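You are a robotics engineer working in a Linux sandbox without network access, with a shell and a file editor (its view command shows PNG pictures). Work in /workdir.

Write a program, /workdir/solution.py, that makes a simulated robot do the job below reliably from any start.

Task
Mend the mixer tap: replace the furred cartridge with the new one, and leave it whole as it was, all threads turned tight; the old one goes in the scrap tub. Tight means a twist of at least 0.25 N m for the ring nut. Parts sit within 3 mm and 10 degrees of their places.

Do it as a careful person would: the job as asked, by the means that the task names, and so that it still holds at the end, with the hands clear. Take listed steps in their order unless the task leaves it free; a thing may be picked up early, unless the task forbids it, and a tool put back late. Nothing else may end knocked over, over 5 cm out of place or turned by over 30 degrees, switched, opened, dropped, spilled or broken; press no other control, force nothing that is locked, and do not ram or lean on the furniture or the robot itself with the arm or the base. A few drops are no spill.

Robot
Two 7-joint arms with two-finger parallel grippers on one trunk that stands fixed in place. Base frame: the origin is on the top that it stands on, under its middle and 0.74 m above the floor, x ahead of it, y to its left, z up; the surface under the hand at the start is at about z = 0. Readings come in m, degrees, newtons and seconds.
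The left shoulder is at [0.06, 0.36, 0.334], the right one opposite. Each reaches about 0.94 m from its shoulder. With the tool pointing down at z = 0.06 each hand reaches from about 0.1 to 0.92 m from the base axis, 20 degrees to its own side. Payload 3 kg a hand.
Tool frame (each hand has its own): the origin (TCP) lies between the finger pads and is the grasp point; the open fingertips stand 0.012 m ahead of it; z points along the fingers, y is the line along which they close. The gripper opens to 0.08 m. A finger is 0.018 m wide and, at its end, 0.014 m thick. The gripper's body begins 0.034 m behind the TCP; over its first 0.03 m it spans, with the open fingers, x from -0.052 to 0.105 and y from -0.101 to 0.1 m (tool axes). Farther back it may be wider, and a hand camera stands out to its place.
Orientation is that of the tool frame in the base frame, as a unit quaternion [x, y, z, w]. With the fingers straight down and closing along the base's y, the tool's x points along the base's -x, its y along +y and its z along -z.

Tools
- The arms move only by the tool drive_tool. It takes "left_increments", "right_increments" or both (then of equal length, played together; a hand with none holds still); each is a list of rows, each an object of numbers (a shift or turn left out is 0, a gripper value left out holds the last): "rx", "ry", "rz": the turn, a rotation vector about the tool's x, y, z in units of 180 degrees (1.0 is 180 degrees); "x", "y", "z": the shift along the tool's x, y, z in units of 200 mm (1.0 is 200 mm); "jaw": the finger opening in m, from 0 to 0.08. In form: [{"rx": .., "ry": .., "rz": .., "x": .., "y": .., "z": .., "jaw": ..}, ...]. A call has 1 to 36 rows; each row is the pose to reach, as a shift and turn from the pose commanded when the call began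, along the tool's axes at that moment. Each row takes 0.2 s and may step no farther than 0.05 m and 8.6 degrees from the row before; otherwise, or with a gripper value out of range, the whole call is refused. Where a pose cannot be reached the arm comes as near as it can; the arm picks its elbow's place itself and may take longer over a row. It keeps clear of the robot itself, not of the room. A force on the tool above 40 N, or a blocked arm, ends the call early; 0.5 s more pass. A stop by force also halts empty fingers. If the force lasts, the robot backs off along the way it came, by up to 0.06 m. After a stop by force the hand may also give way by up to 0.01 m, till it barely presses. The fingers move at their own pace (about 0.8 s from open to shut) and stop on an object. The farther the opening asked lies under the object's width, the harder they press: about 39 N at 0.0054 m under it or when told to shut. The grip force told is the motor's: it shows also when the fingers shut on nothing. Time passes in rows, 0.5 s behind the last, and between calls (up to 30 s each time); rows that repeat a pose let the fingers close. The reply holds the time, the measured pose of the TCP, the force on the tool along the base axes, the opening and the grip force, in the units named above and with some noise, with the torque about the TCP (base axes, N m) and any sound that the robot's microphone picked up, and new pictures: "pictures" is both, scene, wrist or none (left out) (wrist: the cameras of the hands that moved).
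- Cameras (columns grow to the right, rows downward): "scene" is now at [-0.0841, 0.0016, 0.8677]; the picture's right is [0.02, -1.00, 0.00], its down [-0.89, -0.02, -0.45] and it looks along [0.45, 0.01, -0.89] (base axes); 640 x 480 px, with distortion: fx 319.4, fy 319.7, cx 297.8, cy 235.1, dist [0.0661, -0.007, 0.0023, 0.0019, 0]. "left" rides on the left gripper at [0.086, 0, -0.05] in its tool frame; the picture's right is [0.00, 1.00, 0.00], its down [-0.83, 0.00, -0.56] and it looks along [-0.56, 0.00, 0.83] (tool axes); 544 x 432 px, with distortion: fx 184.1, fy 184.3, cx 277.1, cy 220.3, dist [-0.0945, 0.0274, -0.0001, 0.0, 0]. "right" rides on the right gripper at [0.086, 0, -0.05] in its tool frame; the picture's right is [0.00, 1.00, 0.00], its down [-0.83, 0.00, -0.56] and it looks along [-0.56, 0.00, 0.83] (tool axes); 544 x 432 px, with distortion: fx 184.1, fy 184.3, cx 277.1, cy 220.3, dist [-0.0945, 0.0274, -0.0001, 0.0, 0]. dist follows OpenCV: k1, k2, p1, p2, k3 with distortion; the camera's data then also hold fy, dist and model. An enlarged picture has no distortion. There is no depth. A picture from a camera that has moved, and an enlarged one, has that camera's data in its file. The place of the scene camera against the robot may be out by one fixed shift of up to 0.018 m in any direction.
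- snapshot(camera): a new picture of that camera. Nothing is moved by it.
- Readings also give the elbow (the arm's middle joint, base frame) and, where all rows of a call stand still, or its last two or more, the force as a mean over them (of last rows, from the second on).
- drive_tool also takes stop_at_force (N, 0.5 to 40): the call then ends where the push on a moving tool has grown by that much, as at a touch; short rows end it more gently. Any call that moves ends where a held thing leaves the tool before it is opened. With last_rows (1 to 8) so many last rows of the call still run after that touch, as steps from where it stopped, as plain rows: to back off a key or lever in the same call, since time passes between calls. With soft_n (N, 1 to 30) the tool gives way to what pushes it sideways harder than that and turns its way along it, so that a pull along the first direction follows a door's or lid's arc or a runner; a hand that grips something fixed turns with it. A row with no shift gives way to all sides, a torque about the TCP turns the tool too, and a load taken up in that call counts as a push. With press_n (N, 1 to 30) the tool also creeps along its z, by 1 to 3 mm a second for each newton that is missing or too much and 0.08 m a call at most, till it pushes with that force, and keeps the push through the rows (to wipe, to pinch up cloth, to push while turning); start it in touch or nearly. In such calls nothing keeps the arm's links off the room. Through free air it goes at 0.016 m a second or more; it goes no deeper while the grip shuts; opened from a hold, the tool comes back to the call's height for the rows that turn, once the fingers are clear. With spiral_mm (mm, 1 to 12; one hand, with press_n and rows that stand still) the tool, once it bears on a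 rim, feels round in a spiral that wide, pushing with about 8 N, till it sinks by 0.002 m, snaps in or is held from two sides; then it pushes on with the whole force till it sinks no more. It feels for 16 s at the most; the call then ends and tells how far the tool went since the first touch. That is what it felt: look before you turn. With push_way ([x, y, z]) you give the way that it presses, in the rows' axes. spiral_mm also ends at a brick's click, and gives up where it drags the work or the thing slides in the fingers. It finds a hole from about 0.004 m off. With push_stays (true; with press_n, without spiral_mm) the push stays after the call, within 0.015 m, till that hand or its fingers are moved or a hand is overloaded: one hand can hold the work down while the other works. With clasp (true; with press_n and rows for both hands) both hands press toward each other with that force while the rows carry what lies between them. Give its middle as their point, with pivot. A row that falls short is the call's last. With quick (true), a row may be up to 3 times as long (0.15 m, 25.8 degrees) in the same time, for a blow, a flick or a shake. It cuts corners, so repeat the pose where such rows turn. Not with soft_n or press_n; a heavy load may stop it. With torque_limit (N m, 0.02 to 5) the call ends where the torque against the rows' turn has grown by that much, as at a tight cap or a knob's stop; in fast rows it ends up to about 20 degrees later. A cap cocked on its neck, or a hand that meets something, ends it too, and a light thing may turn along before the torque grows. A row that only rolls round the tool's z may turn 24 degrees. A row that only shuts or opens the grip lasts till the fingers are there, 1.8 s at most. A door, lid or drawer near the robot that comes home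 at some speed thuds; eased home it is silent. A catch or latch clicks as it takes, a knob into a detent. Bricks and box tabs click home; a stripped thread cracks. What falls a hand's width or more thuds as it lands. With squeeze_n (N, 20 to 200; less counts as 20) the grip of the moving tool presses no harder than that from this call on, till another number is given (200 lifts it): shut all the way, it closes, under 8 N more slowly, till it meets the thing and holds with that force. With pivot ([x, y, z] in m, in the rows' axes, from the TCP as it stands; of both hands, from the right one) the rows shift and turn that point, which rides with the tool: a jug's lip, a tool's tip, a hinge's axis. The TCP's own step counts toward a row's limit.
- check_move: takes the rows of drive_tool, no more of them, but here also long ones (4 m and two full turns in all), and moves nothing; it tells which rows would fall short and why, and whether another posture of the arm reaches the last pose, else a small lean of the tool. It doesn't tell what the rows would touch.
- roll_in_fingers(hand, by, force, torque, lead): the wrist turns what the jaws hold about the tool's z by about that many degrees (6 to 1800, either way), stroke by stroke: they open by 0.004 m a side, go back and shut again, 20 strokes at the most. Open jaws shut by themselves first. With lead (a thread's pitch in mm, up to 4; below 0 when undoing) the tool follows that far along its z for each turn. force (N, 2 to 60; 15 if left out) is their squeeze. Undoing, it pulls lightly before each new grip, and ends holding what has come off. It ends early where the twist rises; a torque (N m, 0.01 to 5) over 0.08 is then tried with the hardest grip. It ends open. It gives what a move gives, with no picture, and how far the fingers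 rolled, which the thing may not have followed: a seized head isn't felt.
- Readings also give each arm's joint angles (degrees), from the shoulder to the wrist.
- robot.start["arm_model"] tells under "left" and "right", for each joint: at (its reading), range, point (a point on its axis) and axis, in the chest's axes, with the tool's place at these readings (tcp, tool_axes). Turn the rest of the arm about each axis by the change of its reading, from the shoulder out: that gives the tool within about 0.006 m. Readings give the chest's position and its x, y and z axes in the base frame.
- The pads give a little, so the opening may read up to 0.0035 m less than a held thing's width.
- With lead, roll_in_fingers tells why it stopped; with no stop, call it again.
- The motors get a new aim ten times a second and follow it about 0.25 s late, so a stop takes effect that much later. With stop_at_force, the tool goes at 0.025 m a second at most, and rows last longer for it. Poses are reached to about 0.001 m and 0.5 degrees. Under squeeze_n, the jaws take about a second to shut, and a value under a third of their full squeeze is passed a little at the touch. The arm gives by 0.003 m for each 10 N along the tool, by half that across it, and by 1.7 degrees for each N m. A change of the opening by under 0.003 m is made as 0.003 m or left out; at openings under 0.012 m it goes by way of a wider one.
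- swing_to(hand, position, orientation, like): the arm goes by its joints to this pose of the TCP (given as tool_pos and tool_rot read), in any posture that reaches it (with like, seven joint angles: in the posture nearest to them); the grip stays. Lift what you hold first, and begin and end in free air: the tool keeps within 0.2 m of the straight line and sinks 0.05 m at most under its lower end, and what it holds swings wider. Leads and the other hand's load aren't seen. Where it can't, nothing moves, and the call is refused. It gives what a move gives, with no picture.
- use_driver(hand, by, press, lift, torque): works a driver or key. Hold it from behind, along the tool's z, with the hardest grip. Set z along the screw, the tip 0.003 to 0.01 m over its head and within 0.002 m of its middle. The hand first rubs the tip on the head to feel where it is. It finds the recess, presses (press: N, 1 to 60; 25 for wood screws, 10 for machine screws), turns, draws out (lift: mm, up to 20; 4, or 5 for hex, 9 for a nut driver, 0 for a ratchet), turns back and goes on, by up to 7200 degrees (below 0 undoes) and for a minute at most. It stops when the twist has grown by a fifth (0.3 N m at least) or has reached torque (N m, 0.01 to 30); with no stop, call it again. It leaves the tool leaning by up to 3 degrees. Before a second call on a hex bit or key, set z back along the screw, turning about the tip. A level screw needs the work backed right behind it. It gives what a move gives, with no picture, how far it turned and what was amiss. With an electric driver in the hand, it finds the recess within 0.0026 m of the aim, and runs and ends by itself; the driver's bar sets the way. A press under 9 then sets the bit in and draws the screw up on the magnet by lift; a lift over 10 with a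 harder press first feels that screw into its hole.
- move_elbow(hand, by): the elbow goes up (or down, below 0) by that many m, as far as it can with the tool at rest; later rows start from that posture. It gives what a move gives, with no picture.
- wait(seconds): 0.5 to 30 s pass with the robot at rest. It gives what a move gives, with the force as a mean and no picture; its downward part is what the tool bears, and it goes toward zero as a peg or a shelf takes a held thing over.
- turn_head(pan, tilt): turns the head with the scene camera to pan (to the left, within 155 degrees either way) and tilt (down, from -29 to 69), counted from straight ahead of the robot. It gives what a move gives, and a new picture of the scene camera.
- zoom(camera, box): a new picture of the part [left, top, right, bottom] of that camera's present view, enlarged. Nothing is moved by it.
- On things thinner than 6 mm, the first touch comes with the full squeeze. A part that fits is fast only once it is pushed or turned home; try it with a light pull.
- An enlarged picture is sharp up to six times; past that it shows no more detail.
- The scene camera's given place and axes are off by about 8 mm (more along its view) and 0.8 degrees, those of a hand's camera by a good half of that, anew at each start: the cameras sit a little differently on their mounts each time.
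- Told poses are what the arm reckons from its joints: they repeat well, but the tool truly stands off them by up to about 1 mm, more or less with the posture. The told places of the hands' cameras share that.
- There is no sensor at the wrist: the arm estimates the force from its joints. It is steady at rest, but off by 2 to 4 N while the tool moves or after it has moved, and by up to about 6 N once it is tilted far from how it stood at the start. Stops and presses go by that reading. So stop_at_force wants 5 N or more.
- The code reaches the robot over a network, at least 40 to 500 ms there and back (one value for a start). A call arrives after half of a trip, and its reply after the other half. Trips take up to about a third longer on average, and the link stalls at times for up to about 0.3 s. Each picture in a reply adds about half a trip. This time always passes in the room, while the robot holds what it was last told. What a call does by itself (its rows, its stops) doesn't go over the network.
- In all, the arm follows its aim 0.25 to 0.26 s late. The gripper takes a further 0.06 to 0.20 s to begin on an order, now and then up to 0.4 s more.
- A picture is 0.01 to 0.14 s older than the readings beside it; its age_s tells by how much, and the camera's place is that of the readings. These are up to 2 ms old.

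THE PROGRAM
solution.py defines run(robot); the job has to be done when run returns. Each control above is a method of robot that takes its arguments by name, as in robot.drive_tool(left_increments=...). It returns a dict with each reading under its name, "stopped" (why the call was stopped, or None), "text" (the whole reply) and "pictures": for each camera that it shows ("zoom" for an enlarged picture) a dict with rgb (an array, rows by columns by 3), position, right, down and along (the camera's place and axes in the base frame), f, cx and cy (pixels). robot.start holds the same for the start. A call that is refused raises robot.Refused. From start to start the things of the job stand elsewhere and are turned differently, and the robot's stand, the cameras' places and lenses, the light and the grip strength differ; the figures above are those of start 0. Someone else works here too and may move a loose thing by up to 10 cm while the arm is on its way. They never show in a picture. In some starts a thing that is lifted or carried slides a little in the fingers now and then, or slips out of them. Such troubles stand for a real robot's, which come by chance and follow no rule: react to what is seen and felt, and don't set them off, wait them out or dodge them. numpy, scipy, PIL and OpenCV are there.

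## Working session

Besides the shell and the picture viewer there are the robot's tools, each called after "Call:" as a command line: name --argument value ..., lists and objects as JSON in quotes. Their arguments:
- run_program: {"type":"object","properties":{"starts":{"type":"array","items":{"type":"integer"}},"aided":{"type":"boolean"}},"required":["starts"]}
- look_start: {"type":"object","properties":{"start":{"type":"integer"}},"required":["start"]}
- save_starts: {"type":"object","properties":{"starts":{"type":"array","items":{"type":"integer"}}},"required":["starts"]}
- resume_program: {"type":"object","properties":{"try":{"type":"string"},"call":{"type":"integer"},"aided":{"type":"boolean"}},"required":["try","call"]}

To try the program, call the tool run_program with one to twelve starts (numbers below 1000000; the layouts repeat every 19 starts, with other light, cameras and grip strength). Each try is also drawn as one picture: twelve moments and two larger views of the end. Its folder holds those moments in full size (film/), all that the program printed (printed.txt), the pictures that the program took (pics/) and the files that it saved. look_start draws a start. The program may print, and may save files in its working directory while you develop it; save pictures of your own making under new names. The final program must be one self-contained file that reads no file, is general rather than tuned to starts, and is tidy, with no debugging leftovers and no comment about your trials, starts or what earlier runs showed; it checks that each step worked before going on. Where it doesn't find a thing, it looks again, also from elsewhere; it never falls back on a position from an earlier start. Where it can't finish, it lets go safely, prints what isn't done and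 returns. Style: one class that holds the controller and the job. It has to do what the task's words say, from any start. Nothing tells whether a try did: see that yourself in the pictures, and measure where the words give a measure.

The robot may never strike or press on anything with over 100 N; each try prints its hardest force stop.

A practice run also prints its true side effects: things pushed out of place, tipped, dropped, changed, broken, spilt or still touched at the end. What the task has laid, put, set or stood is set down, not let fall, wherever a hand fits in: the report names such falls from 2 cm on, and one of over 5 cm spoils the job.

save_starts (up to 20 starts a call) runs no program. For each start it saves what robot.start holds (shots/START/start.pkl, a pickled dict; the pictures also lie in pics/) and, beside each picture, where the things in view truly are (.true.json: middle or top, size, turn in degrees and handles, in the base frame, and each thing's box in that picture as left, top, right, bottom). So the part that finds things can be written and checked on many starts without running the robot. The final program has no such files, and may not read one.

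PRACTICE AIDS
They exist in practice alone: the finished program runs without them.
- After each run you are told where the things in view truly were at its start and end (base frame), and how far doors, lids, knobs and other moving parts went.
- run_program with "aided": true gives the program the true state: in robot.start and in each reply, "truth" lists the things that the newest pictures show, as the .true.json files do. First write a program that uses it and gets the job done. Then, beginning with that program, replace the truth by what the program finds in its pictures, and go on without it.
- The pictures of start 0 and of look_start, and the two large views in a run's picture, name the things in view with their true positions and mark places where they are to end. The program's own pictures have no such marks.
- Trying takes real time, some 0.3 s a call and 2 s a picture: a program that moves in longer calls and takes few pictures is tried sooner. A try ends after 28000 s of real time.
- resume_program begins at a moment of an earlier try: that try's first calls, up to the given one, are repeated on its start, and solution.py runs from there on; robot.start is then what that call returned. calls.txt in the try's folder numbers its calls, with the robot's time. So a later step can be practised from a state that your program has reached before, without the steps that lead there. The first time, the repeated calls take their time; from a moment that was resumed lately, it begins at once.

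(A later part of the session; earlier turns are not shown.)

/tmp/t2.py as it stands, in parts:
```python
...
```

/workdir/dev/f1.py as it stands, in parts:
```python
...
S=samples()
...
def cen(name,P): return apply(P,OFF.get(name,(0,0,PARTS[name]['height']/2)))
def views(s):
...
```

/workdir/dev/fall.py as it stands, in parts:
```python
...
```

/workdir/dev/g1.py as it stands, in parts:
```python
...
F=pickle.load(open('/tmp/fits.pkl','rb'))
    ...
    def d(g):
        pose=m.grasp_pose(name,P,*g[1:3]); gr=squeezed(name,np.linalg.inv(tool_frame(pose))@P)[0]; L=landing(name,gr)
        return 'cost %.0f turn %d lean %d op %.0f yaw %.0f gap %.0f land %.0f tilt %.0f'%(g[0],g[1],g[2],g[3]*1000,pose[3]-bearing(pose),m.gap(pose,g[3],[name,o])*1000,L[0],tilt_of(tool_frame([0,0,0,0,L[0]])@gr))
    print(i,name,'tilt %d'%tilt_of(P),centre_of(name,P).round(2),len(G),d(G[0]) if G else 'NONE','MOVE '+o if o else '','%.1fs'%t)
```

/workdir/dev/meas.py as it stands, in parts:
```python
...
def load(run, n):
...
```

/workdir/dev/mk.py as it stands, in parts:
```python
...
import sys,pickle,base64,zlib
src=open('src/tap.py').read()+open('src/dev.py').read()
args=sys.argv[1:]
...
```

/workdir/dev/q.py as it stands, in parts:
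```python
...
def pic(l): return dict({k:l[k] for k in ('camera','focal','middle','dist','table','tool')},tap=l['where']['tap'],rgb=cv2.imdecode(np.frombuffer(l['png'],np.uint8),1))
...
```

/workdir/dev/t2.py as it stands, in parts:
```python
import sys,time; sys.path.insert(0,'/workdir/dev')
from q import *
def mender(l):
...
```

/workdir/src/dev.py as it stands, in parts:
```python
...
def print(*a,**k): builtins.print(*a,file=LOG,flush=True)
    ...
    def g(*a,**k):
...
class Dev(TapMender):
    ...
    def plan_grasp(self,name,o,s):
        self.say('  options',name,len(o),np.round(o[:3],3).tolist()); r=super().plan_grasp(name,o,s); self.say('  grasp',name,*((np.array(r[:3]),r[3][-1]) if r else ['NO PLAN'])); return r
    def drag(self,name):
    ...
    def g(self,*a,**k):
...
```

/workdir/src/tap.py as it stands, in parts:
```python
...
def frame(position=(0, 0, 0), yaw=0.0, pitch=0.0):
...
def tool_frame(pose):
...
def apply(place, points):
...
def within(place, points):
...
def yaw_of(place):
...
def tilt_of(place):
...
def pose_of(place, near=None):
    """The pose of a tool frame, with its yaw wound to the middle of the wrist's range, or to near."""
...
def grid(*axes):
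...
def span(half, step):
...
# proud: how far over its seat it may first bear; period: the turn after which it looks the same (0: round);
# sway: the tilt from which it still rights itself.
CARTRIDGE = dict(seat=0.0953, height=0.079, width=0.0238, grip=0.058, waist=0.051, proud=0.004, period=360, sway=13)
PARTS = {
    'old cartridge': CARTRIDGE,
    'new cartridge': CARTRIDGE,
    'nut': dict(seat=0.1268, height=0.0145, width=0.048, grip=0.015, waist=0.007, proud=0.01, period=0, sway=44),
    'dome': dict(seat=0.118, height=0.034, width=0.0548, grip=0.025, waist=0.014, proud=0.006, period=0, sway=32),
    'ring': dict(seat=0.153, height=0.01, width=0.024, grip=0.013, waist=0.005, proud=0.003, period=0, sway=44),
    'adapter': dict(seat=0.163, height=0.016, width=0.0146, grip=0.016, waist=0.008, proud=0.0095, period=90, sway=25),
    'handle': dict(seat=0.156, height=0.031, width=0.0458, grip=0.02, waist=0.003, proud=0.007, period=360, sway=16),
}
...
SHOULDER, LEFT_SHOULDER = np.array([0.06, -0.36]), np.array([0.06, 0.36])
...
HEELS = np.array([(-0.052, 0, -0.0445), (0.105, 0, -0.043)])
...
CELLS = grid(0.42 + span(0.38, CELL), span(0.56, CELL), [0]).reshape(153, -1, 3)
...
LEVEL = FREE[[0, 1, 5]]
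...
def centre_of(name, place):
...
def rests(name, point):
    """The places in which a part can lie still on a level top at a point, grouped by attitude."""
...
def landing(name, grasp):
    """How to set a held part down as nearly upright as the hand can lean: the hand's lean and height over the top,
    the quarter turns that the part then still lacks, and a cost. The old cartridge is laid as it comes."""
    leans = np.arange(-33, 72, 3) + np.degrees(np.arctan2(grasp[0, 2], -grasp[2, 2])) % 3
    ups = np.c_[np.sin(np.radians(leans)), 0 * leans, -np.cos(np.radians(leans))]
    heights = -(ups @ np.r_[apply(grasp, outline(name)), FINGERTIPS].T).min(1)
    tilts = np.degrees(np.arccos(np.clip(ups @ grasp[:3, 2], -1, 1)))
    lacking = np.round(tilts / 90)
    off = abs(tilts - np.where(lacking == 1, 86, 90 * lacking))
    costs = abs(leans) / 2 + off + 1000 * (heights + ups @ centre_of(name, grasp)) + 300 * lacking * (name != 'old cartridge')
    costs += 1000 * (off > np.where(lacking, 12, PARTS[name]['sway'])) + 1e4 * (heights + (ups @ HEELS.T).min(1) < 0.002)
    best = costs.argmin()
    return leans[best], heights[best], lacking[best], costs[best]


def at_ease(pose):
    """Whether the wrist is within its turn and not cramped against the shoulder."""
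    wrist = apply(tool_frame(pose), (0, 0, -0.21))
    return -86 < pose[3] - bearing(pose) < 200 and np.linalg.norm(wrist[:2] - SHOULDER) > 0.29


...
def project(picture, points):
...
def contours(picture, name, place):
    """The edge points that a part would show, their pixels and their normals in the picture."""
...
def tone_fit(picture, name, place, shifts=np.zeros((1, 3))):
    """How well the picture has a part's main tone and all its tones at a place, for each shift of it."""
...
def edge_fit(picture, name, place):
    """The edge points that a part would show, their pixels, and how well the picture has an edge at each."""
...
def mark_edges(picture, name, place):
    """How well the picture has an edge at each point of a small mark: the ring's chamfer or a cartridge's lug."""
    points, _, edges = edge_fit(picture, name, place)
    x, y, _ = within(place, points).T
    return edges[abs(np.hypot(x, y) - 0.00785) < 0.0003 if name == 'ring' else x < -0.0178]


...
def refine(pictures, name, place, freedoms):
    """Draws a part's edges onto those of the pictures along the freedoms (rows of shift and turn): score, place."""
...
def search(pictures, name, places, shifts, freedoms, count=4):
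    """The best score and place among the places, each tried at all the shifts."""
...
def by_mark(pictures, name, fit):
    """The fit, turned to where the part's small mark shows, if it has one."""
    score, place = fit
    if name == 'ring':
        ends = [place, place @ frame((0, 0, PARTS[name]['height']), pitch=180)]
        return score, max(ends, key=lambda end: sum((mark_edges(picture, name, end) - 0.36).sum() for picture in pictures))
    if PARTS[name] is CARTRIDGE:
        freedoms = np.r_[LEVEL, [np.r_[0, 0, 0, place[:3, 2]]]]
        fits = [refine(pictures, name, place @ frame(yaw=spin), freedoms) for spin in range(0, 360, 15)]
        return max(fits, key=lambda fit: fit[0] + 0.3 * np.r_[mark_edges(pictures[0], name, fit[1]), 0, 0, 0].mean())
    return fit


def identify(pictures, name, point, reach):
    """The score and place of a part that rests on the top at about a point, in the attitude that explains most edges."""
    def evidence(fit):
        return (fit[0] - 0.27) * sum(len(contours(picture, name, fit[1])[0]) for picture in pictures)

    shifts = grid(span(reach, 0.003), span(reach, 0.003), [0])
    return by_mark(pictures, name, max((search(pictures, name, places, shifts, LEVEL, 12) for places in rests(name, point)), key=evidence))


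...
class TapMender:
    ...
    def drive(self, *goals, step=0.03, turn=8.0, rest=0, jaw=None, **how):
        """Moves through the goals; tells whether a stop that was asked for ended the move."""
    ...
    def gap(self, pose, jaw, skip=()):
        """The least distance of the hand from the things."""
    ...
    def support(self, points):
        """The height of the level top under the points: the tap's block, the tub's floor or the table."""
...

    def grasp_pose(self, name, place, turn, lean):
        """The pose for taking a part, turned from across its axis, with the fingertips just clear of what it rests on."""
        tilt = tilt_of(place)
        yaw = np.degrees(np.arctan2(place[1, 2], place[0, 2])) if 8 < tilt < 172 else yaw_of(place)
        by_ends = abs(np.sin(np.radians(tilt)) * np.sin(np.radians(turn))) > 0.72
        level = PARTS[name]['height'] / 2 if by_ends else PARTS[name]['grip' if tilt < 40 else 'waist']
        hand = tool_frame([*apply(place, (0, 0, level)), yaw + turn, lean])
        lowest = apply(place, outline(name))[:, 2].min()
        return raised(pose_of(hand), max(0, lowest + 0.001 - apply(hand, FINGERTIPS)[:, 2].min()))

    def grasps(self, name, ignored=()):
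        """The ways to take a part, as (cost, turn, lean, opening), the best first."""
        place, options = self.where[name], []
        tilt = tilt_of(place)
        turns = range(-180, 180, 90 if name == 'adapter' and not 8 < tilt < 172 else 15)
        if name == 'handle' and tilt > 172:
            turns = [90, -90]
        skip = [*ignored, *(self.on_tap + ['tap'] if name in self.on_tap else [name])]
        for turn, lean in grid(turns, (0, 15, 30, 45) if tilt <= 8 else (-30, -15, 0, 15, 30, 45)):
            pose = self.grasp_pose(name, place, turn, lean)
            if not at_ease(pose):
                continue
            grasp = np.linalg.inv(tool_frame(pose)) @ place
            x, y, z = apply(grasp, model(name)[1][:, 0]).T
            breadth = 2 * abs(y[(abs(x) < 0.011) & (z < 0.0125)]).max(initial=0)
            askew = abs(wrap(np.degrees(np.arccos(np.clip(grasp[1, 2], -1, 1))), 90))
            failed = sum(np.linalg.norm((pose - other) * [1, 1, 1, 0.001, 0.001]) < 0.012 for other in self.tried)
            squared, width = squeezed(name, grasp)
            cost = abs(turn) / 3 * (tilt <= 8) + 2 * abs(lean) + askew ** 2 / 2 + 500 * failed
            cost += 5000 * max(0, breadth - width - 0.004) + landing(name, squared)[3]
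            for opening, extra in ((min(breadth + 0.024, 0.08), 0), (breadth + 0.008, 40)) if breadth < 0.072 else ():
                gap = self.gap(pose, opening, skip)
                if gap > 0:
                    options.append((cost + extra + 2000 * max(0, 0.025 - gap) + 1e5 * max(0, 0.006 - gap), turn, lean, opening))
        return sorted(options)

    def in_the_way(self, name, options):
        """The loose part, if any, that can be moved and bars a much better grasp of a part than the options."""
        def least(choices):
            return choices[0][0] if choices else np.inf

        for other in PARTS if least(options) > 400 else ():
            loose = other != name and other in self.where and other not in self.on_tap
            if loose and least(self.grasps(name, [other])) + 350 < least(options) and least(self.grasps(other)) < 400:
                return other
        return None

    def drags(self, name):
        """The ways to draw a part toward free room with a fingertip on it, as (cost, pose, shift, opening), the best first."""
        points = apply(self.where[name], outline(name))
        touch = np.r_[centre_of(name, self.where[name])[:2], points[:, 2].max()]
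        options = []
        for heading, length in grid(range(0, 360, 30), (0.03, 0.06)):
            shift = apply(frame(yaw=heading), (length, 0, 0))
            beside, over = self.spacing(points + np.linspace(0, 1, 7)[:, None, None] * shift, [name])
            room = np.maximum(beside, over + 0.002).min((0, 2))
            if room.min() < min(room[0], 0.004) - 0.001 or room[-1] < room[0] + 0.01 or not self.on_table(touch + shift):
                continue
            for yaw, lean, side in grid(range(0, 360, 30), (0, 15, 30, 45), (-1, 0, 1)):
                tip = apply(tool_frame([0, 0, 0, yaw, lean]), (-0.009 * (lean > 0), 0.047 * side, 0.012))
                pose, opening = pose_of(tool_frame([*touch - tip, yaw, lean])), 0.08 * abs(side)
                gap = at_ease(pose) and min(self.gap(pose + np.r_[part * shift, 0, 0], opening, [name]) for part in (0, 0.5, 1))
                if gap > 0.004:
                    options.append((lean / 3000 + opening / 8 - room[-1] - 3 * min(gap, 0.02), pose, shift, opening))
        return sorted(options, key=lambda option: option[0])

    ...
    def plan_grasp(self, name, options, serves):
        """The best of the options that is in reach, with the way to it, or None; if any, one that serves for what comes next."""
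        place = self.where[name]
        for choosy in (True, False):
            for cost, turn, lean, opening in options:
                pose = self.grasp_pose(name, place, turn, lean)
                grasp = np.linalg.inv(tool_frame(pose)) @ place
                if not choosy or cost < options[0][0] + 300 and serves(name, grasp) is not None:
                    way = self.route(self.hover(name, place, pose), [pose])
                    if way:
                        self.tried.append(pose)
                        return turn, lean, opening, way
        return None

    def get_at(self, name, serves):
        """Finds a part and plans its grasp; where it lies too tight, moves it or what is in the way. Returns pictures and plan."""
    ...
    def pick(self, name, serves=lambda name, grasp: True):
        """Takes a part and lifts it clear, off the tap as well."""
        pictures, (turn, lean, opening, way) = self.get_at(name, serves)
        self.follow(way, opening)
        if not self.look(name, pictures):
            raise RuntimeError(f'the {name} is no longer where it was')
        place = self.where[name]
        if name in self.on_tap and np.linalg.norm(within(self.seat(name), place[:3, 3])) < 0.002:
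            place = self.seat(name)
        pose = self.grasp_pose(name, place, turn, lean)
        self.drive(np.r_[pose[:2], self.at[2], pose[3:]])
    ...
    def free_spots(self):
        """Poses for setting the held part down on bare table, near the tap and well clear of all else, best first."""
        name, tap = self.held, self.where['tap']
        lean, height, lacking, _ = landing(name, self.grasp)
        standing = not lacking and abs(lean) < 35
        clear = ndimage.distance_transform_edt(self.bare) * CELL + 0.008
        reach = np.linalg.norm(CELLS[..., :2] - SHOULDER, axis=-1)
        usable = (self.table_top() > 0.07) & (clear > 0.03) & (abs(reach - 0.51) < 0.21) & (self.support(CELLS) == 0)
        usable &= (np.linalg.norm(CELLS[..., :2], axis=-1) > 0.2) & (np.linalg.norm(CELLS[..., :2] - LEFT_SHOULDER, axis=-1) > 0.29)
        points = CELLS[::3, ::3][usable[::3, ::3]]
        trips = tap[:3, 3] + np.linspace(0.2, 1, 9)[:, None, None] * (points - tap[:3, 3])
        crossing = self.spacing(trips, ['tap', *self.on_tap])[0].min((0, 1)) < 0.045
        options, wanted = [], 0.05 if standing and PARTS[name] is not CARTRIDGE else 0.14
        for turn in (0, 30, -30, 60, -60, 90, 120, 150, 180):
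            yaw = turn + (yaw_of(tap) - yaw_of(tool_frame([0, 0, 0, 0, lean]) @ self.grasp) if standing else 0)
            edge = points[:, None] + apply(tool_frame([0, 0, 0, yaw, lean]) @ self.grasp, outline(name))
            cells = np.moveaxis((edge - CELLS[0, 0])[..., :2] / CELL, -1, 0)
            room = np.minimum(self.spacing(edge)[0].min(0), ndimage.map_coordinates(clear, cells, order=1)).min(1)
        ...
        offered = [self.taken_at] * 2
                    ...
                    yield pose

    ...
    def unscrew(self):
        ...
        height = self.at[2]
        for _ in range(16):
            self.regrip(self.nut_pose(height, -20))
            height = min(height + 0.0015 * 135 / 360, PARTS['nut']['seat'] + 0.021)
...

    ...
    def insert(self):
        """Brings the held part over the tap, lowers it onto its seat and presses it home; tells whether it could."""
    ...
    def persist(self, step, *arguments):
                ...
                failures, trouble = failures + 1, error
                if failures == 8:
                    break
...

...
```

View /tmp/m.png

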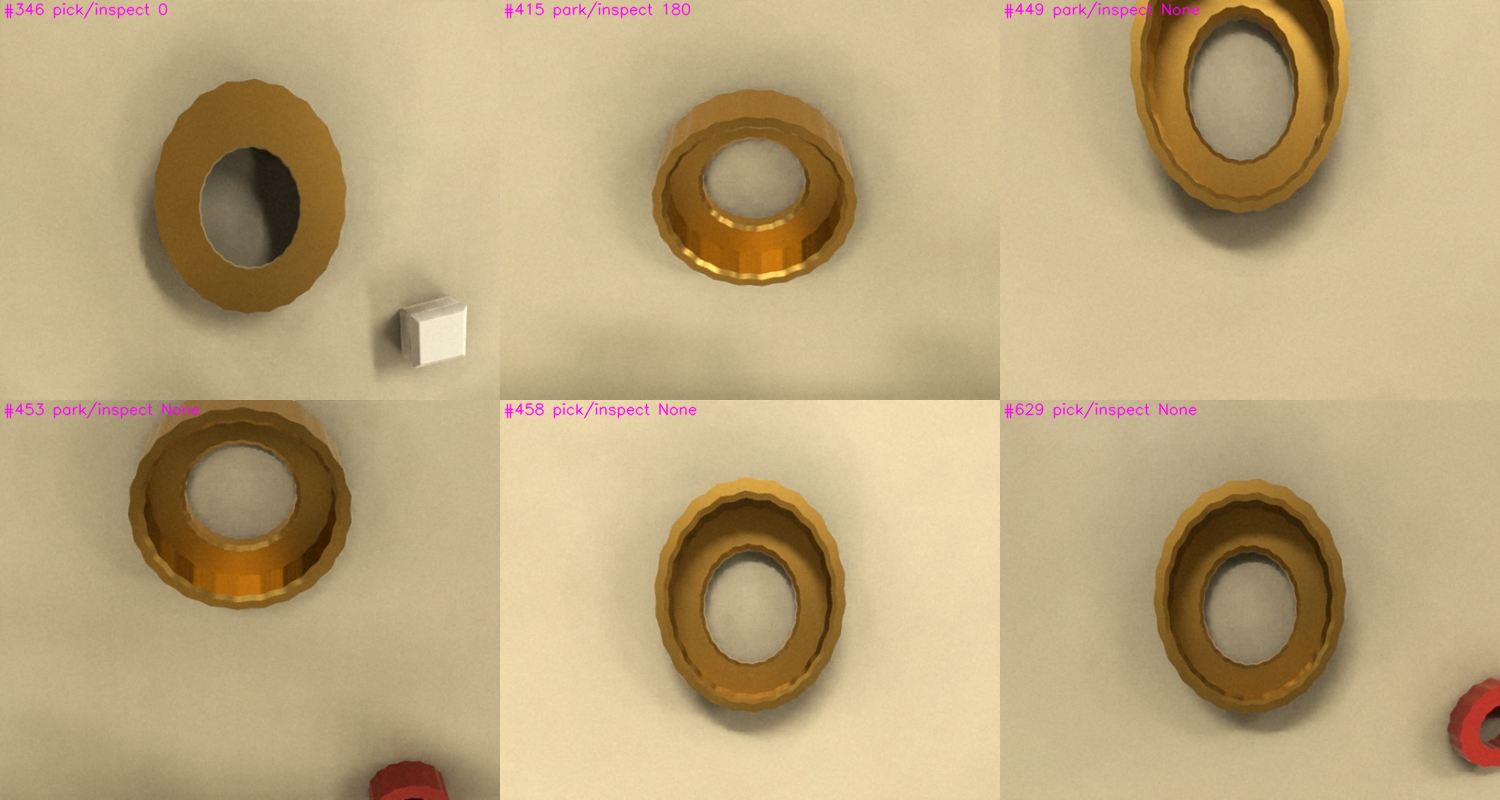

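View /tmp/m210.png

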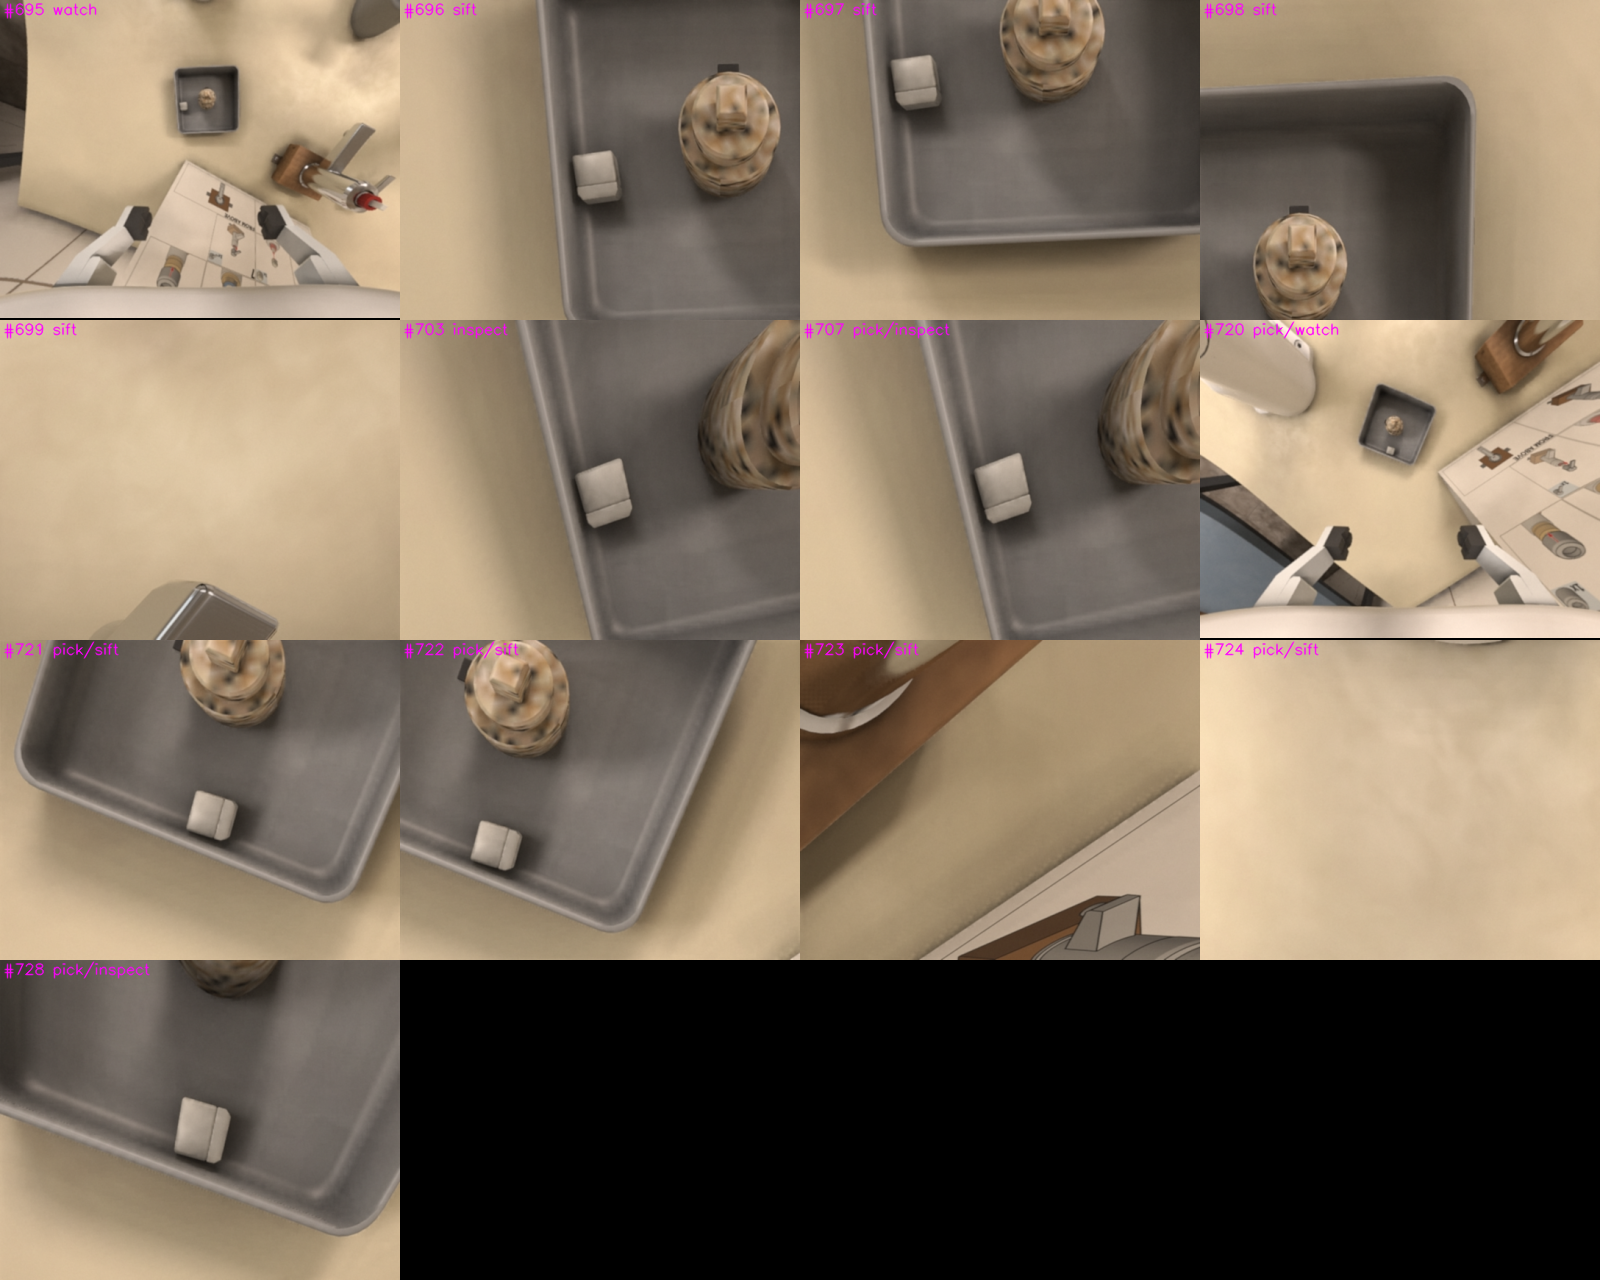

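```bash
cd /workdir; cp src/tap.py /tmp/tap_041.py; python - <<'E'
s=open('src/tap.py').read()
def rep(a,b,n=1):
    global s
    assert s.count(a)==n,(s.count(a),a)
    s=s.replace(a,b)
rep("""    costs += 1000 * (off > np.where(lacking, 12, PARTS[name]['sway'])) + 1e4 * (heights + (ups @ HEELS.T).min(1) < 0.002)
""","""    sway = np.where(lacking, 0.35 * np.degrees(np.arctan2(PARTS[name]['height'], PARTS[name]['width'])), PARTS[name]['sway'])
    costs += 1000 * (off > sway) + 1e4 * (heights + (ups @ HEELS.T).min(1) < 0.002)
""")
rep("np.linalg.norm(wrist[:2] - SHOULDER) > 0.29","np.linalg.norm(wrist[:2] - SHOULDER) > 0.3")
rep('''    """How well the picture has an edge at each point of a small mark: the ring's chamfer or a cartridge's lug."""
    points, _, edges = edge_fit(picture, name, place)
    x, y, _ = within(place, points).T
    return edges[abs(np.hypot(x, y) - 0.00785) < 0.0003 if name == 'ring' else x < -0.0178]
''','''    """How well the picture has an edge at each point of a small mark: a cartridge's lug, or the mouth in a part's foot."""
    points, _, edges = edge_fit(picture, name, place)
    x, y, z = within(place, points).T
    return edges[x < -0.0178 if PARTS[name] is CARTRIDGE else (z < 0.0001) & (np.hypot(x, y) < 0.46 * PARTS[name]['width'])]
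''')
rep("    if name == 'ring':\n        ends","    if name in ('nut', 'ring', 'adapter'):\n        ends")
rep('''    def grasp_pose(self, name, place, turn, lean):
        """The pose for taking a part, turned from across its axis, with the fingertips just clear of what it rests on."""
''','''    def grasp_pose(self, name, place, turn, lean, shift):
        """The pose for taking a part, turned and shifted from across its axis, the fingertips just clear of what it rests on."""
''')
rep("""        hand = tool_frame([*apply(place, (0, 0, level)), yaw + turn, lean])
""","""        hand = tool_frame([*apply(frame(apply(place, (0, 0, level)), yaw + turn), (shift, 0, 0)), yaw + turn, lean])
""")
rep('''"""The ways to take a part, as (cost, turn, lean, opening), the best first."""''','''"""The ways to take a part, as (cost, opening, turn, lean, shift), the best first."""''')
rep("""        for turn, lean in grid(turns, (0, 15, 30, 45) if tilt <= 8 else (-30, -15, 0, 15, 30, 45)):
            pose = self.grasp_pose(name, place, turn, lean)
""","""        leans = (0, 15, 30, 45) if tilt <= 8 else (-30, -15, 0, 15, 30, 45)
        for turn, lean, shift in grid(turns, leans, [0] if name in self.on_tap else span(0.006, 0.006)):
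            pose = self.grasp_pose(name, place, turn, lean, shift)
""")
rep("""            failed = sum(np.linalg.norm((pose - other) * [1, 1, 1, 0.001, 0.001]) < 0.012 for other in self.tried)
""","""            failed = sum(0.1 * (abs(pose[4] - other[4]) < 1) + (np.linalg.norm((pose - other) * [1, 1, 1, 0.001, 0.001]) < 0.012)
                         for other in self.tried)
""")
rep("+ 2 * abs(lean) + askew ** 2 / 2 + 500 * failed","+ 2 * abs(lean) + 2e4 * abs(shift) + askew ** 2 / 2 + 500 * failed")
rep("1e5 * max(0, 0.006 - gap), turn, lean, opening))","1e5 * max(0, 0.006 - gap), opening, turn, lean, shift))")
rep("""            for cost, turn, lean, opening in options:
                pose = self.grasp_pose(name, place, turn, lean)
""","""            for cost, opening, *manner in options:
                pose = self.grasp_pose(name, place, *manner)
""")
rep("return turn, lean, opening, way","return opening, manner, way")
rep("pictures, (turn, lean, opening, way) = self.get_at(name, serves)","pictures, (opening, manner, way) = self.get_at(name, serves)")
rep("""        pose = self.grasp_pose(name, place, turn, lean)
        self.drive(np.r_""","""        pose = self.grasp_pose(name, place, *manner)
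        self.drive(np.r_""")
rep("(abs(reach - 0.51) < 0.21)","(reach > (0.31 if standing else 0.36)) & (reach < 0.72)")
rep("for _ in range(16):\n            try:","for _ in range(24):\n            try:")
rep("if failures == 8:","if failures == 12:")
open('src/tap.py','w').write(s)
s=open('src/dev.py').read()
rep("(np.array(r[:3]),r[3][-1])","(np.r_[r[0],r[1]],r[2][-1])")
open('src/dev.py','w').write(s)
s=open('dev/g1.py').read()
rep("m.grasp_pose(name,P,*g[1:3])","m.grasp_pose(name,P,*g[2:])")
rep("'cost %.0f turn %d lean %d op %.0f yaw","'cost %.0f turn %d lean %d shift %.0f op %.0f yaw")
rep("(g[0],g[1],g[2],g[3]*1000,","(g[0],g[2],g[3],g[4]*1000,g[1]*1000,")
rep("m.gap(pose,g[3],","m.gap(pose,g[1],")
open('dev/g1.py','w').write(s)
E
python dev/g1.py
```

```text
1 adapter tilt 89 [0.28 0.09 0.01] 142 cost 111 turn -180 lean -15 shift 0 op 39 yaw 10 gap 15 land 51 tilt 24 MOVE new cartridge 1.0s
2 ring tilt 0 [0.23 0.05 0.  ] 84 cost 179 turn -180 lean 45 shift 0 op 48 yaw 112 gap 24 land 45 tilt 0  0.5s
3 dome tilt 0 [ 0.46 -0.22  0.02] 374 cost 28 turn 15 lean 0 shift 0 op 80 yaw -5 gap 22 land -0 tilt 0  0.5s
4 new cartridge tilt 0 [ 0.42 -0.04  0.04] 370 cost 40 turn 0 lean 0 shift 0 op 49 yaw -39 gap 50 land -0 tilt 0  0.4s
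5 handle tilt 178 [ 0.6  -0.41  0.02] 66 cost 421 turn 90 lean -30 shift 0 op 71 yaw -50 gap 86 land 57 tilt 93  0.1s
6 adapter tilt 90 [ 0.39 -0.16  0.01] 0 NONE  0.8s
7 ring tilt 90 [0.43 0.04 0.01] 14 cost 462 turn 15 lean 0 shift 0 op 50 yaw 92 gap 8 land -3 tilt 87  0.8s
8 handle tilt 89 [ 0.31 -0.12  0.03] 29 cost 522 turn -90 lean 0 shift 0 op 39 yaw -20 gap 5 land 0 tilt 90  0.6s
9 adapter tilt 0 [0.45 0.21 0.01] 8 cost 150 turn 90 lean 30 shift 0 op 39 yaw 101 gap 7 land 30 tilt 0  0.1s
10 ring tilt 90 [ 0.34 -0.05  0.01] 70 cost 115 turn -180 lean 0 shift 0 op 48 yaw 155 gap 7 land 51 tilt 39  0.8s
11 dome tilt 0 [0.22 0.05 0.02] 66 cost 49 turn 60 lean 0 shift 0 op 80 yaw -9 gap 19 land -0 tilt 0  0.5s
12 nut tilt 0 [ 0.41 -0.23  0.01] 302 cost 23 turn 0 lean 0 shift 0 op 73 yaw -20 gap 17 land -0 tilt 0  0.5s
13 old cartridge tilt 0 [ 0.37 -0.28  0.04] 330 cost 40 turn 0 lean 0 shift 0 op 49 yaw -12 gap 52 land -0 tilt 0  0.4s
14 new cartridge tilt 0 [ 0.35 -0.01  0.04] 392 cost 40 turn 0 lean 0 shift 0 op 49 yaw -65 gap 27 land -0 tilt 0  0.4s
15 handle tilt 0 [ 0.35 -0.13  0.02] 185 cost 38 turn 0 lean 0 shift 0 op 70 yaw 59 gap 14 land -0 tilt 0 MOVE new cartridge 0.4s
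16 adapter tilt 89 [0.45 0.02 0.01] 14 cost 544 turn -180 lean 0 shift 6 op 39 yaw -27 gap 5 land 3 tilt 87  0.9s
17 ring tilt 0 [ 0.41 -0.04  0.  ] 280 cost 38 turn -15 lean 0 shift 0 op 48 yaw -58 gap 11 land -0 tilt 0 MOVE new cartridge 0.5s
18 dome tilt 0 [ 0.41 -0.04  0.02] 302 cost 33 turn -30 lean 0 shift 0 op 80 yaw -73 gap 22 land -0 tilt 0 MOVE new cartridge 0.7s
20 handle tilt 89 [ 0.15 -0.22  0.02] 20 cost 417 turn -90 lean 45 shift 0 op 55 yaw 20 gap 64 land 0 tilt 90  0.1s
21 adapter tilt 90 [ 0.03 -0.04  0.01] 468 cost 310 turn -180 lean 0 shift 0 op 39 yaw 29 gap 130 land 3 tilt 87  0.8s
22 ring tilt 0 [0.22 0.   0.  ] 308 cost 15 turn 30 lean 0 shift 0 op 48 yaw -36 gap 29 land -0 tilt 0  0.6s
23 dome tilt 0 [ 0.24 -0.09  0.02] 318 cost 17 turn 0 lean 0 shift 0 op 80 yaw -57 gap 35 land -0 tilt 0  0.5s
24 nut tilt 89 [0.38 0.02 0.02] 230 cost 97 turn -180 lean 0 shift 0 op 73 yaw 20 gap 18 land 54 tilt 36  0.9s
25 old cartridge tilt 89 [0.2  0.   0.02] 316 cost 56 turn -180 lean 0 shift 0 op 59 yaw -27 gap 44 land -0 tilt 90  0.5s
26 new cartridge tilt 0 [0.42 0.05 0.04] 364 cost 52 turn 0 lean 0 shift 0 op 49 yaw 39 gap 19 land -0 tilt 0  0.5s
27 handle tilt 0 [ 0.35 -0.07  0.02] 252 cost 29 turn 0 lean 0 shift 0 op 70 yaw -42 gap 18 land -0 tilt 0  0.6s
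28 adapter tilt 179 [ 0.28 -0.18  0.01] 30 cost 425 turn -180 lean -30 shift 0 op 39 yaw 144 gap 19 land 51 tilt 99  0.1s
29 ring tilt 180 [ 0.39 -0.06  0.01] 506 cost 605 turn 75 lean 0 shift 0 op 48 yaw 33 gap 26 land 0 tilt 180  1.1s
30 nut tilt 180 [ 0.41 -0.1   0.01] 618 cost 536 turn 15 lean -30 shift -6 op 72 yaw -22 gap 27 land 63 tilt 87  0.9s
31 old cartridge tilt 89 [0.41 0.25 0.02] 144 cost 72 turn -180 lean 0 shift 0 op 59 yaw 170 gap 17 land -0 tilt 90  0.6s
32 new cartridge tilt 83 [0.48 0.02 0.02] 44 cost 638 turn -165 lean 30 shift 0 op 72 yaw 98 gap 9 land 23 tilt 90  0.4s
33 handle tilt 0 [ 0.44 -0.11  0.02] 109 cost 38 turn 0 lean 0 shift 0 op 70 yaw -8 gap 14 land -0 tilt 0  0.6s
34 ring tilt 0 [0.35 0.03 0.  ] 30 cost 147 turn 45 lean 0 shift 0 op 48 yaw -9 gap 5 land -0 tilt 0  0.7s
35 dome tilt 90 [ 0.25 -0.05  0.03] 0 NONE  0.8s
36 nut tilt 14 [ 0.35 -0.15  0.01] 67 cost 143 turn -75 lean 0 shift 0 op 78 yaw 90 gap 14 land -4 tilt 0  0.7s
37 old cartridge tilt 0 [0.37 0.01 0.04] 348 cost 66 turn 45 lean 0 shift 0 op 49 yaw -3 gap 19 land -0 tilt 0  0.5s
38 new cartridge tilt 0 [ 0.26 -0.1   0.04] 354 cost 70 turn 0 lean 0 shift 0 op 49 yaw -60 gap 10 land -0 tilt 0  0.4s
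39 handle tilt 0 [ 0.4  -0.05  0.02] 143 cost 51 turn 30 lean 0 shift 0 op 70 yaw 5 gap 12 land -0 tilt 0 MOVE new cartridge 0.5s
40 adapter tilt 90 [ 0.14 -0.04  0.01] 502 cost 91 turn -180 lean -15 shift 0 op 39 yaw 110 gap 72 land 51 tilt 24  0.7s
41 ring tilt 180 [ 0.24 -0.02  0.01] 482 cost 611 turn 150 lean 0 shift 0 op 48 yaw 89 gap 22 land 0 tilt 180  0.8s
42 dome tilt 0 [0.43 0.   0.02] 76 cost 115 turn 0 lean 30 shift 0 op 80 yaw -44 gap 14 land 30 tilt 0  0.6s
43 nut tilt 180 [0.23 0.04 0.01] 296 cost 536 turn 45 lean -30 shift -6 op 72 yaw -23 gap 50 land 63 tilt 87  0.8s
44 old cartridge tilt 70 [ 0.4  -0.    0.03] 224 cost 64 turn -180 lean 0 shift 0 op 59 yaw 47 gap 26 land -17 tilt 87 MOVE new cartridge 0.4s
45 new cartridge tilt 0 [0.35 0.03 0.04] 186 cost 70 turn 90 lean 0 shift 0 op 49 yaw 18 gap 25 land -0 tilt 0  0.5s
46 handle tilt 21 [0.26 0.05 0.02] 340 cost 26 turn -180 lean 0 shift 0 op 70 yaw 63 gap 25 land 21 tilt 0  0.8s
47 adapter tilt 89 [-0.04  0.12  0.01] 684 cost 91 turn -180 lean -15 shift 0 op 39 yaw 73 gap 137 land 51 tilt 24  1.1s
48 ring tilt 0 [ 0.53 -0.05  0.  ] 76 cost 164 turn 165 lean 30 shift 0 op 48 yaw 132 gap 11 land 30 tilt 0  0.7s
49 dome tilt 89 [ 0.5  -0.    0.03] 170 cost 523 turn -180 lean 15 shift -6 op 80 yaw 113 gap 8 land 18 tilt 87  1.0s
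50 nut tilt 0 [0.34 0.06 0.01] 298 cost 41 turn 30 lean 0 shift 0 op 73 yaw -26 gap 13 land -0 tilt 0  0.6s
51 old cartridge tilt 0 [0.38 0.02 0.04] 448 cost 40 turn 0 lean 0 shift 0 op 49 yaw -50 gap 40 land -0 tilt 0  0.5s
52 handle tilt 0 [0.28 0.03 0.02] 10 cost 374 turn 15 lean 0 shift -6 op 70 yaw 16 gap 4 land -0 tilt 0  0.5s
53 adapter tilt 90 [0.46 0.16 0.01] 18 cost 665 turn -15 lean 15 shift -6 op 42 yaw -75 gap 6 land 9 tilt 84  1.1s
54 ring tilt 90 [ 0.26 -0.09  0.01] 340 cost 115 turn -180 lean 0 shift 0 op 48 yaw 169 gap 7 land 51 tilt 39  0.8s
55 dome tilt 180 [ 0.48 -0.01  0.02] 32 cost 647 turn 15 lean 0 shift 0 op 80 yaw -25 gap 10 land 0 tilt 180  1.0s
56 nut tilt 0 [ 0.32 -0.02  0.01] 26 cost 67 turn 75 lean 0 shift 0 op 72 yaw 22 gap 7 land -0 tilt 0  0.6s
57 old cartridge tilt 90 [ 0.39 -0.14  0.02] 0 NONE  0.4s
58 new cartridge tilt 88 [ 0.3  -0.19  0.02] 55 cost 515 turn -180 lean 15 shift -6 op 49 yaw 32 gap 6 land 14 tilt 90  0.2s
```

```bash
cd /workdir; python - <<'E'
s=open('src/tap.py').read()
def rep(a,b,n=1):
    global s
    assert s.count(a)==n,(s.count(a),a)
    s=s.replace(a,b)
rep("""    sway = np.where(lacking, 0.35 * np.degrees(np.arctan2(PARTS[name]['height'], PARTS[name]['width'])), PARTS[name]['sway'])
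    costs += 1000 * (off > sway) + 1e4""","""    costs += 1000 * (off > np.where(lacking == 0, *PARTS[name]['sway'])) + 1e4""")
rep("# sway: the tilt from which it still rights itself.","# sway: how far off its foot, and off its side, it may be let go.")
rep("sway=13)","sway=(13, 12))"); rep("proud=0.01, period=0, sway=44","proud=0.01, period=0, sway=(44, 4)")
rep("sway=32)","sway=(32, 12))"); rep("sway=44)","sway=(44, 15))"); rep("sway=25)","sway=(25, 20))"); rep("sway=16)","sway=(16, 12))")
open('src/tap.py','w').write(s)
E
cat > dev/g2.py <<'E'
import sys,time; sys.path.insert(0,'/workdir/dev')
from g1 import *
for i in (6,28,29,30,35,41,43,55,57):
    m,name=mender(i); l=S[i]['close'][0]; m.bare=np.ones(CELLS.shape[:2],bool); G=m.grasps(name); P=F[i]
    print(i,name,'tilt %.0f'%tilt_of(P),'tap',within(m.where['tap'],centre_of(name,P)),'tub',within(m.where['tub'],centre_of(name,P)),'axis in tub',(np.linalg.inv(m.where['tub'])@P)[:3,2],np.round(G[:1],3))
    if not G or G[0][0]>900:
        D=m.drags(name); print('   drags',len(D),D[:1])
        if D:
            m.where[name]=frame(D[0][2])@P; G=m.grasps(name); print('  after: grasps',len(G),np.round(G[:1],3).tolist())
E
python dev/g2.py
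cat > dev/t3.py <<'E'
import sys,time; sys.path.insert(0,'/workdir/dev')
from t2 import *
L=load('041_start210')
for l in L:
    if l['call'] in (703,707,728):
        p=pic(l); name='adapter'; point=np.r_[l['truth'][name]['centre'][:2],.004]
        shifts=grid(span(.018,.003),span(.018,.003),[0])
        fits=[search([p],name,places,shifts,LEVEL,12) for places in rests(name,point)]
        T=[x for x in L if x['call']==733][0]['lost']
        P=frame([.3283,-.2896,.0114],31,90); q,P=refine([p],name,P,LEVEL)
        print(l['call'],[(round(q,2),round(tilt_of(P)),round(yaw_of(P))) for q,P in fits],'true',q,tone_fit(p,name,P),edge_fit(p,name,P)[2].mean())
l=[l for l in L if l['call']==733][0]; m=mender(l); m.where['adapter']=frame([.3283,-.2896,.0114],31,90)
print(within(m.where['tub'],centre_of('adapter',m.where['adapter'])),yaw_of(m.where['tub']))
G=m.grasps('adapter'); print(G[:2], m.in_the_way('adapter',G), np.round(m.grasps('adapter',['old cartridge'])[:3],3))
E
python dev/t3.py
```

```text
6 adapter tilt 90 tap [ 0.0386 -0.2577  0.0074] tub [0.018  0.0669 0.0074] axis in tub [-0.863   0.5052  0.    ] []
   drags 0 []
28 adapter tilt 180 tap [-0.076  -0.2812  0.008 ] tub [ 0.0788 -0.1077  0.008 ] axis in tub [ 0. -0. -1.] [[ 424.605    0.039 -180.     -30.       0.   ]]
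29 ring tilt 180 tap [ 0.0348 -0.1611  0.005 ] tub [ 0.2371 -0.0669  0.005 ] axis in tub [ 0. -0. -1.] [[411.342   0.048  75.    -30.      0.   ]]
30 nut tilt 180 tap [ 0.0519 -0.2016  0.0073] tub [ 0.2339 -0.1016  0.0073] axis in tub [ 0. -0. -1.] [[536.319   0.072  15.    -30.     -0.006]]
35 dome tilt 90 tap [-0.099  -0.2027  0.0319] tub [-0.0327  0.0491  0.0319] axis in tub [ 0.0829 -0.9966  0.    ] []
   drags 93 [(np.float64(-0.0828625811168808), array([ 0.2531, -0.0513,  0.0718, 60.    , -0.    ]), array([ 0.052, -0.03 ,  0.   ]), np.float64(0.0))]
  after: grasps 243 [[397.78, 0.042, 90.0, 0.0, 0.0]]
41 ring tilt 180 tap [-0.111  -0.1721  0.005 ] tub [-0.0881  0.1775  0.005 ] axis in tub [ 0. -0. -1.] [[411.342   0.048 -15.    -30.      0.   ]]
43 nut tilt 180 tap [-0.1261 -0.106   0.0073] tub [-0.0887  0.2394  0.0073] axis in tub [ 0. -0. -1.] [[536.319   0.072  45.    -30.     -0.006]]
55 dome tilt 180 tap [ 0.1241 -0.1123  0.017 ] tub [0.0843 0.0764 0.017 ] axis in tub [ 0. -0. -1.] [[646.989   0.08   15.      0.      0.   ]]
57 old cartridge tilt 90 tap [ 0.0295 -0.2368  0.0214] tub [-0.0329 -0.0195  0.0214] axis in tub [-0.1484 -0.9889 -0.0031] []
   drags 52 [(np.float64(-0.0691244762800156), array([  0.3914,  -0.1368,   0.0528, 180.    ,  15.    ]), array([0.015, 0.026, 0.   ]), np.float64(0.0))]
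  after: grasps 8 [[606.851, 0.043, -180.0, 0.0, 0.0]]
703 [(np.float64(0.43), 0, 35), (np.float64(0.49), 180, 31), (np.float64(0.85), 90, 31)] true 0.8166248539773406 (array([0.8967], dtype=float32), array([0.8967], dtype=float32)) 0.7175760193164177
707 [(np.float64(0.46), 0, 35), (np.float64(0.5), 180, 31), (np.float64(0.78), 90, 31)] true 0.7853818214818894 (array([0.8789], dtype=float32), array([0.8789], dtype=float32)) 0.6966717547431553
728 [(np.float64(0.41), 0, 34), (np.float64(0.5), 180, 31), (np.float64(0.73), 90, 31)] true 0.720040871636712 (array([0.8731], dtype=float32), array([0.8731], dtype=float32)) 0.6406773889952236
[ 0.0119 -0.0515  0.0114] 25.5
[] None []
```

```bash
cd /workdir; python - <<'E'
s=open('src/tap.py').read()
def rep(a,b,n=1):
    global s
    assert s.count(a)==n,(s.count(a),a)
    s=s.replace(a,b)
rep("""        for other in PARTS if least(options) > 400 else ():
            loose = other != name and other in self.where and other not in self.on_tap
            if loose and least(self.grasps(name, [other])) + 350 < least(options) and least(self.grasps(other)) < 400:
                return other
        return None
""","""        loose = [other for other in PARTS if other != name and other in self.where and other not in self.on_tap]
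        for other in loose if least(options) > 400 else ():
            towers = PARTS[other] is CARTRIDGE and np.linalg.norm((self.where[other] - self.where[name])[:3, 3]) < 0.11
            bars = towers and not options or least(self.grasps(name, [other])) + 350 < least(options)
            if bars and least(self.grasps(other)) < 400:
                return other
        return None
""")
rep("pose_of(tool_frame([*touch - tip, yaw, lean]))","pose_of(tool_frame([*touch - tip + 0.005 * shift / length, yaw, lean]))")
open('src/tap.py','w').write(s)
E
cat >> dev/t3.py <<'E'
del m.where['old cartridge']; D=m.drags('adapter'); print(len(D),D[:1])
E
python dev/t3.py | tail -2; python dev/g2.py | head -3
cat > dev/t4.py <<'E'
import sys,time; sys.path.insert(0,'/workdir/dev')
from f1 import *
rng=np.random.default_rng(0)
def ident(pictures,name,point,reach,step):
    def evidence(fit):
        return (fit[0] - 0.27) * sum(len(contours(picture, name, fit[1])[0]) for picture in pictures)
    shifts = grid(span(reach, step), span(reach, step), [0])
    return by_mark(pictures, name, max((search(pictures, name, places, shifts, LEVEL, 12) for places in rests(name, point)), key=evidence))
cases=[(views(s)[:1],s['name'],s['truth'],support(s['close'][0],np.array(s['truth']['centre'])),i) for i,s in enumerate(S) if s['name'] in('nut','ring','adapter','dome') and s['truth']['tilt'] in (0,90,180)]
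cases+=[([pic(l)],'adapter',l['truth']['adapter'],.004,l['call']) for l in load('041_start210') if l['call'] in (703,707,728)]
bad={.003:[],.002:[]}; T={.003:0,.002:0}
for P,name,t,z,i in cases:
    for k in range(4):
        point=np.r_[np.array(t['centre'][:2])+rng.uniform(-.008,.008,2),z]
        for step in bad:
            t0=time.time(); q,F=ident(P,name,point,.018,step); T[step]+=time.time()-t0
            if not(abs(tilt_of(F)-t['tilt'])<8 and np.linalg.norm(cen(name,F)-t['centre'])<.004): bad[step].append((i,name,t['tilt'],round(tilt_of(F))))
print(len(cases)*4,T)
for k in bad: print(k,len(bad[k]),bad[k])
E
timeout 550 python dev/t4.py
```

```text
[] old cartridge []
1 [(np.float64(-0.03475309812985351), array([  0.3324,  -0.2756,   0.0328, -60.    ,  15.    ]), array([0.  , 0.03, 0.  ]), np.float64(0.0))]
6 adapter tilt 90 tap [ 0.0386 -0.2577  0.0074] tub [0.018  0.0669 0.0074] axis in tub [-0.863   0.5052  0.    ] []
   drags 0 []
28 adapter tilt 180 tap [-0.076  -0.2812  0.008 ] tub [ 0.0788 -0.1077  0.008 ] axis in tub [ 0. -0. -1.] [[ 424.605    0.039 -180.     -30.       0.   ]]
144 {0.003: 54.14778661727905, 0.002: 54.7239944934845}
0.003 5 [(21, 'adapter', 90, 90), (40, 'adapter', 90, 90), (703, 'adapter', 90, 0), (703, 'adapter', 90, 0), (707, 'adapter', 90, 0)]
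0.002 2 [(47, 'adapter', 90, 90), (707, 'adapter', 90, 0)]
```

```bash
cd /workdir; python - <<'E'
s=open('src/tap.py').read()
def rep(a,b,n=1):
    global s
    assert s.count(a)==n,(s.count(a),a)
    s=s.replace(a,b)
rep("""    shifts = grid(span(reach, 0.003), span(reach, 0.003), [0])
    return by_mark(""","""    shifts = grid(*[span(reach, min(reach / 9, 0.003))] * 2, [0])
    return by_mark(""")
open('src/tap.py','w').write(s)
E
cat > dev/t5.py <<'E'
import sys,time; sys.path.insert(0,'/workdir/dev')
from q import *
import os
R={}
for d in sorted(glob.glob('/workdir/runs/03[79]_*')+glob.glob('/workdir/runs/04[01]_*')):
    if not os.path.exists(d+'/log.pkl'): continue
    run=os.path.basename(d)
    for l in load(run):
        if not l['tag'].endswith('inspect'): continue
        p=None
        for name in ('nut','adapter','ring'):
            t=l['truth'].get(name)
            if name not in l['lost'] or not t or t['tilt'] not in (0,180) or t['centre'][2]>.06: continue
            p=p or pic(l); c=np.array(t['centre'])
            u=project(p,c)
            if not (100<u[0]<p['rgb'].shape[1]-100 and 100<u[1]<p['rgb'].shape[0]-100): continue
            h=PARTS[name]['height']
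            T=frame(c,t['yaw'],t['tilt'])@frame((0,0,-h/2))
            out=[]
            for st in (T,T@frame((0,0,h),pitch=180)):
                f=refine([p],name,st,LEVEL); P=f[1]
                ends=[P,P@frame((0,0,h),pitch=180)]
                v=[(mark_edges(p,name,e)-.36).sum() for e in ends]
                right=abs(tilt_of(ends[0])-t['tilt'])<10
                out.append((v[0]-v[1])*(1 if right else -1))
            R.setdefault((name,t['tilt']),[]).append((min(out),run[-3:],l['call']))
for k,v in R.items(): v.sort(); print(k,len(v),[(round(float(a),1),b,c) for a,b,c in v[:4]],'median %.1f'%v[len(v)//2][0])
E
timeout 550 python dev/t5.py
```

```text
('nut', 0) 36 [(9.9, '212', 455), (11.9, '219', 475), (12.9, '201', 328), (13.7, '215', 306)] median 21.3
('ring', 0) 29 [(4.8, '219', 729), (4.9, '201', 500), (5.3, '219', 738), (5.5, '215', 803)] median 6.9
('adapter', 0) 27 [(2.8, '216', 193), (3.3, '219', 781), (4.1, '200', 508), (5.1, '210', 189)] median 7.5
('ring', 180) 3 [(3.8, '201', 575), (5.1, '201', 566), (6.9, '201', 570)] median 5.1
('nut', 180) 56 [(1.7, '215', 429), (3.0, '220', 292), (12.1, '220', 259), (12.5, '217', 795)] median 22.6
('adapter', 180) 18 [(2.6, '211', 115), (4.3, '211', 597), (5.1, '211', 146), (5.4, '211', 249)] median 12.0
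```

```bash
cd /workdir; python dev/mk.py src/drop.py
```

```text
(no output)
```

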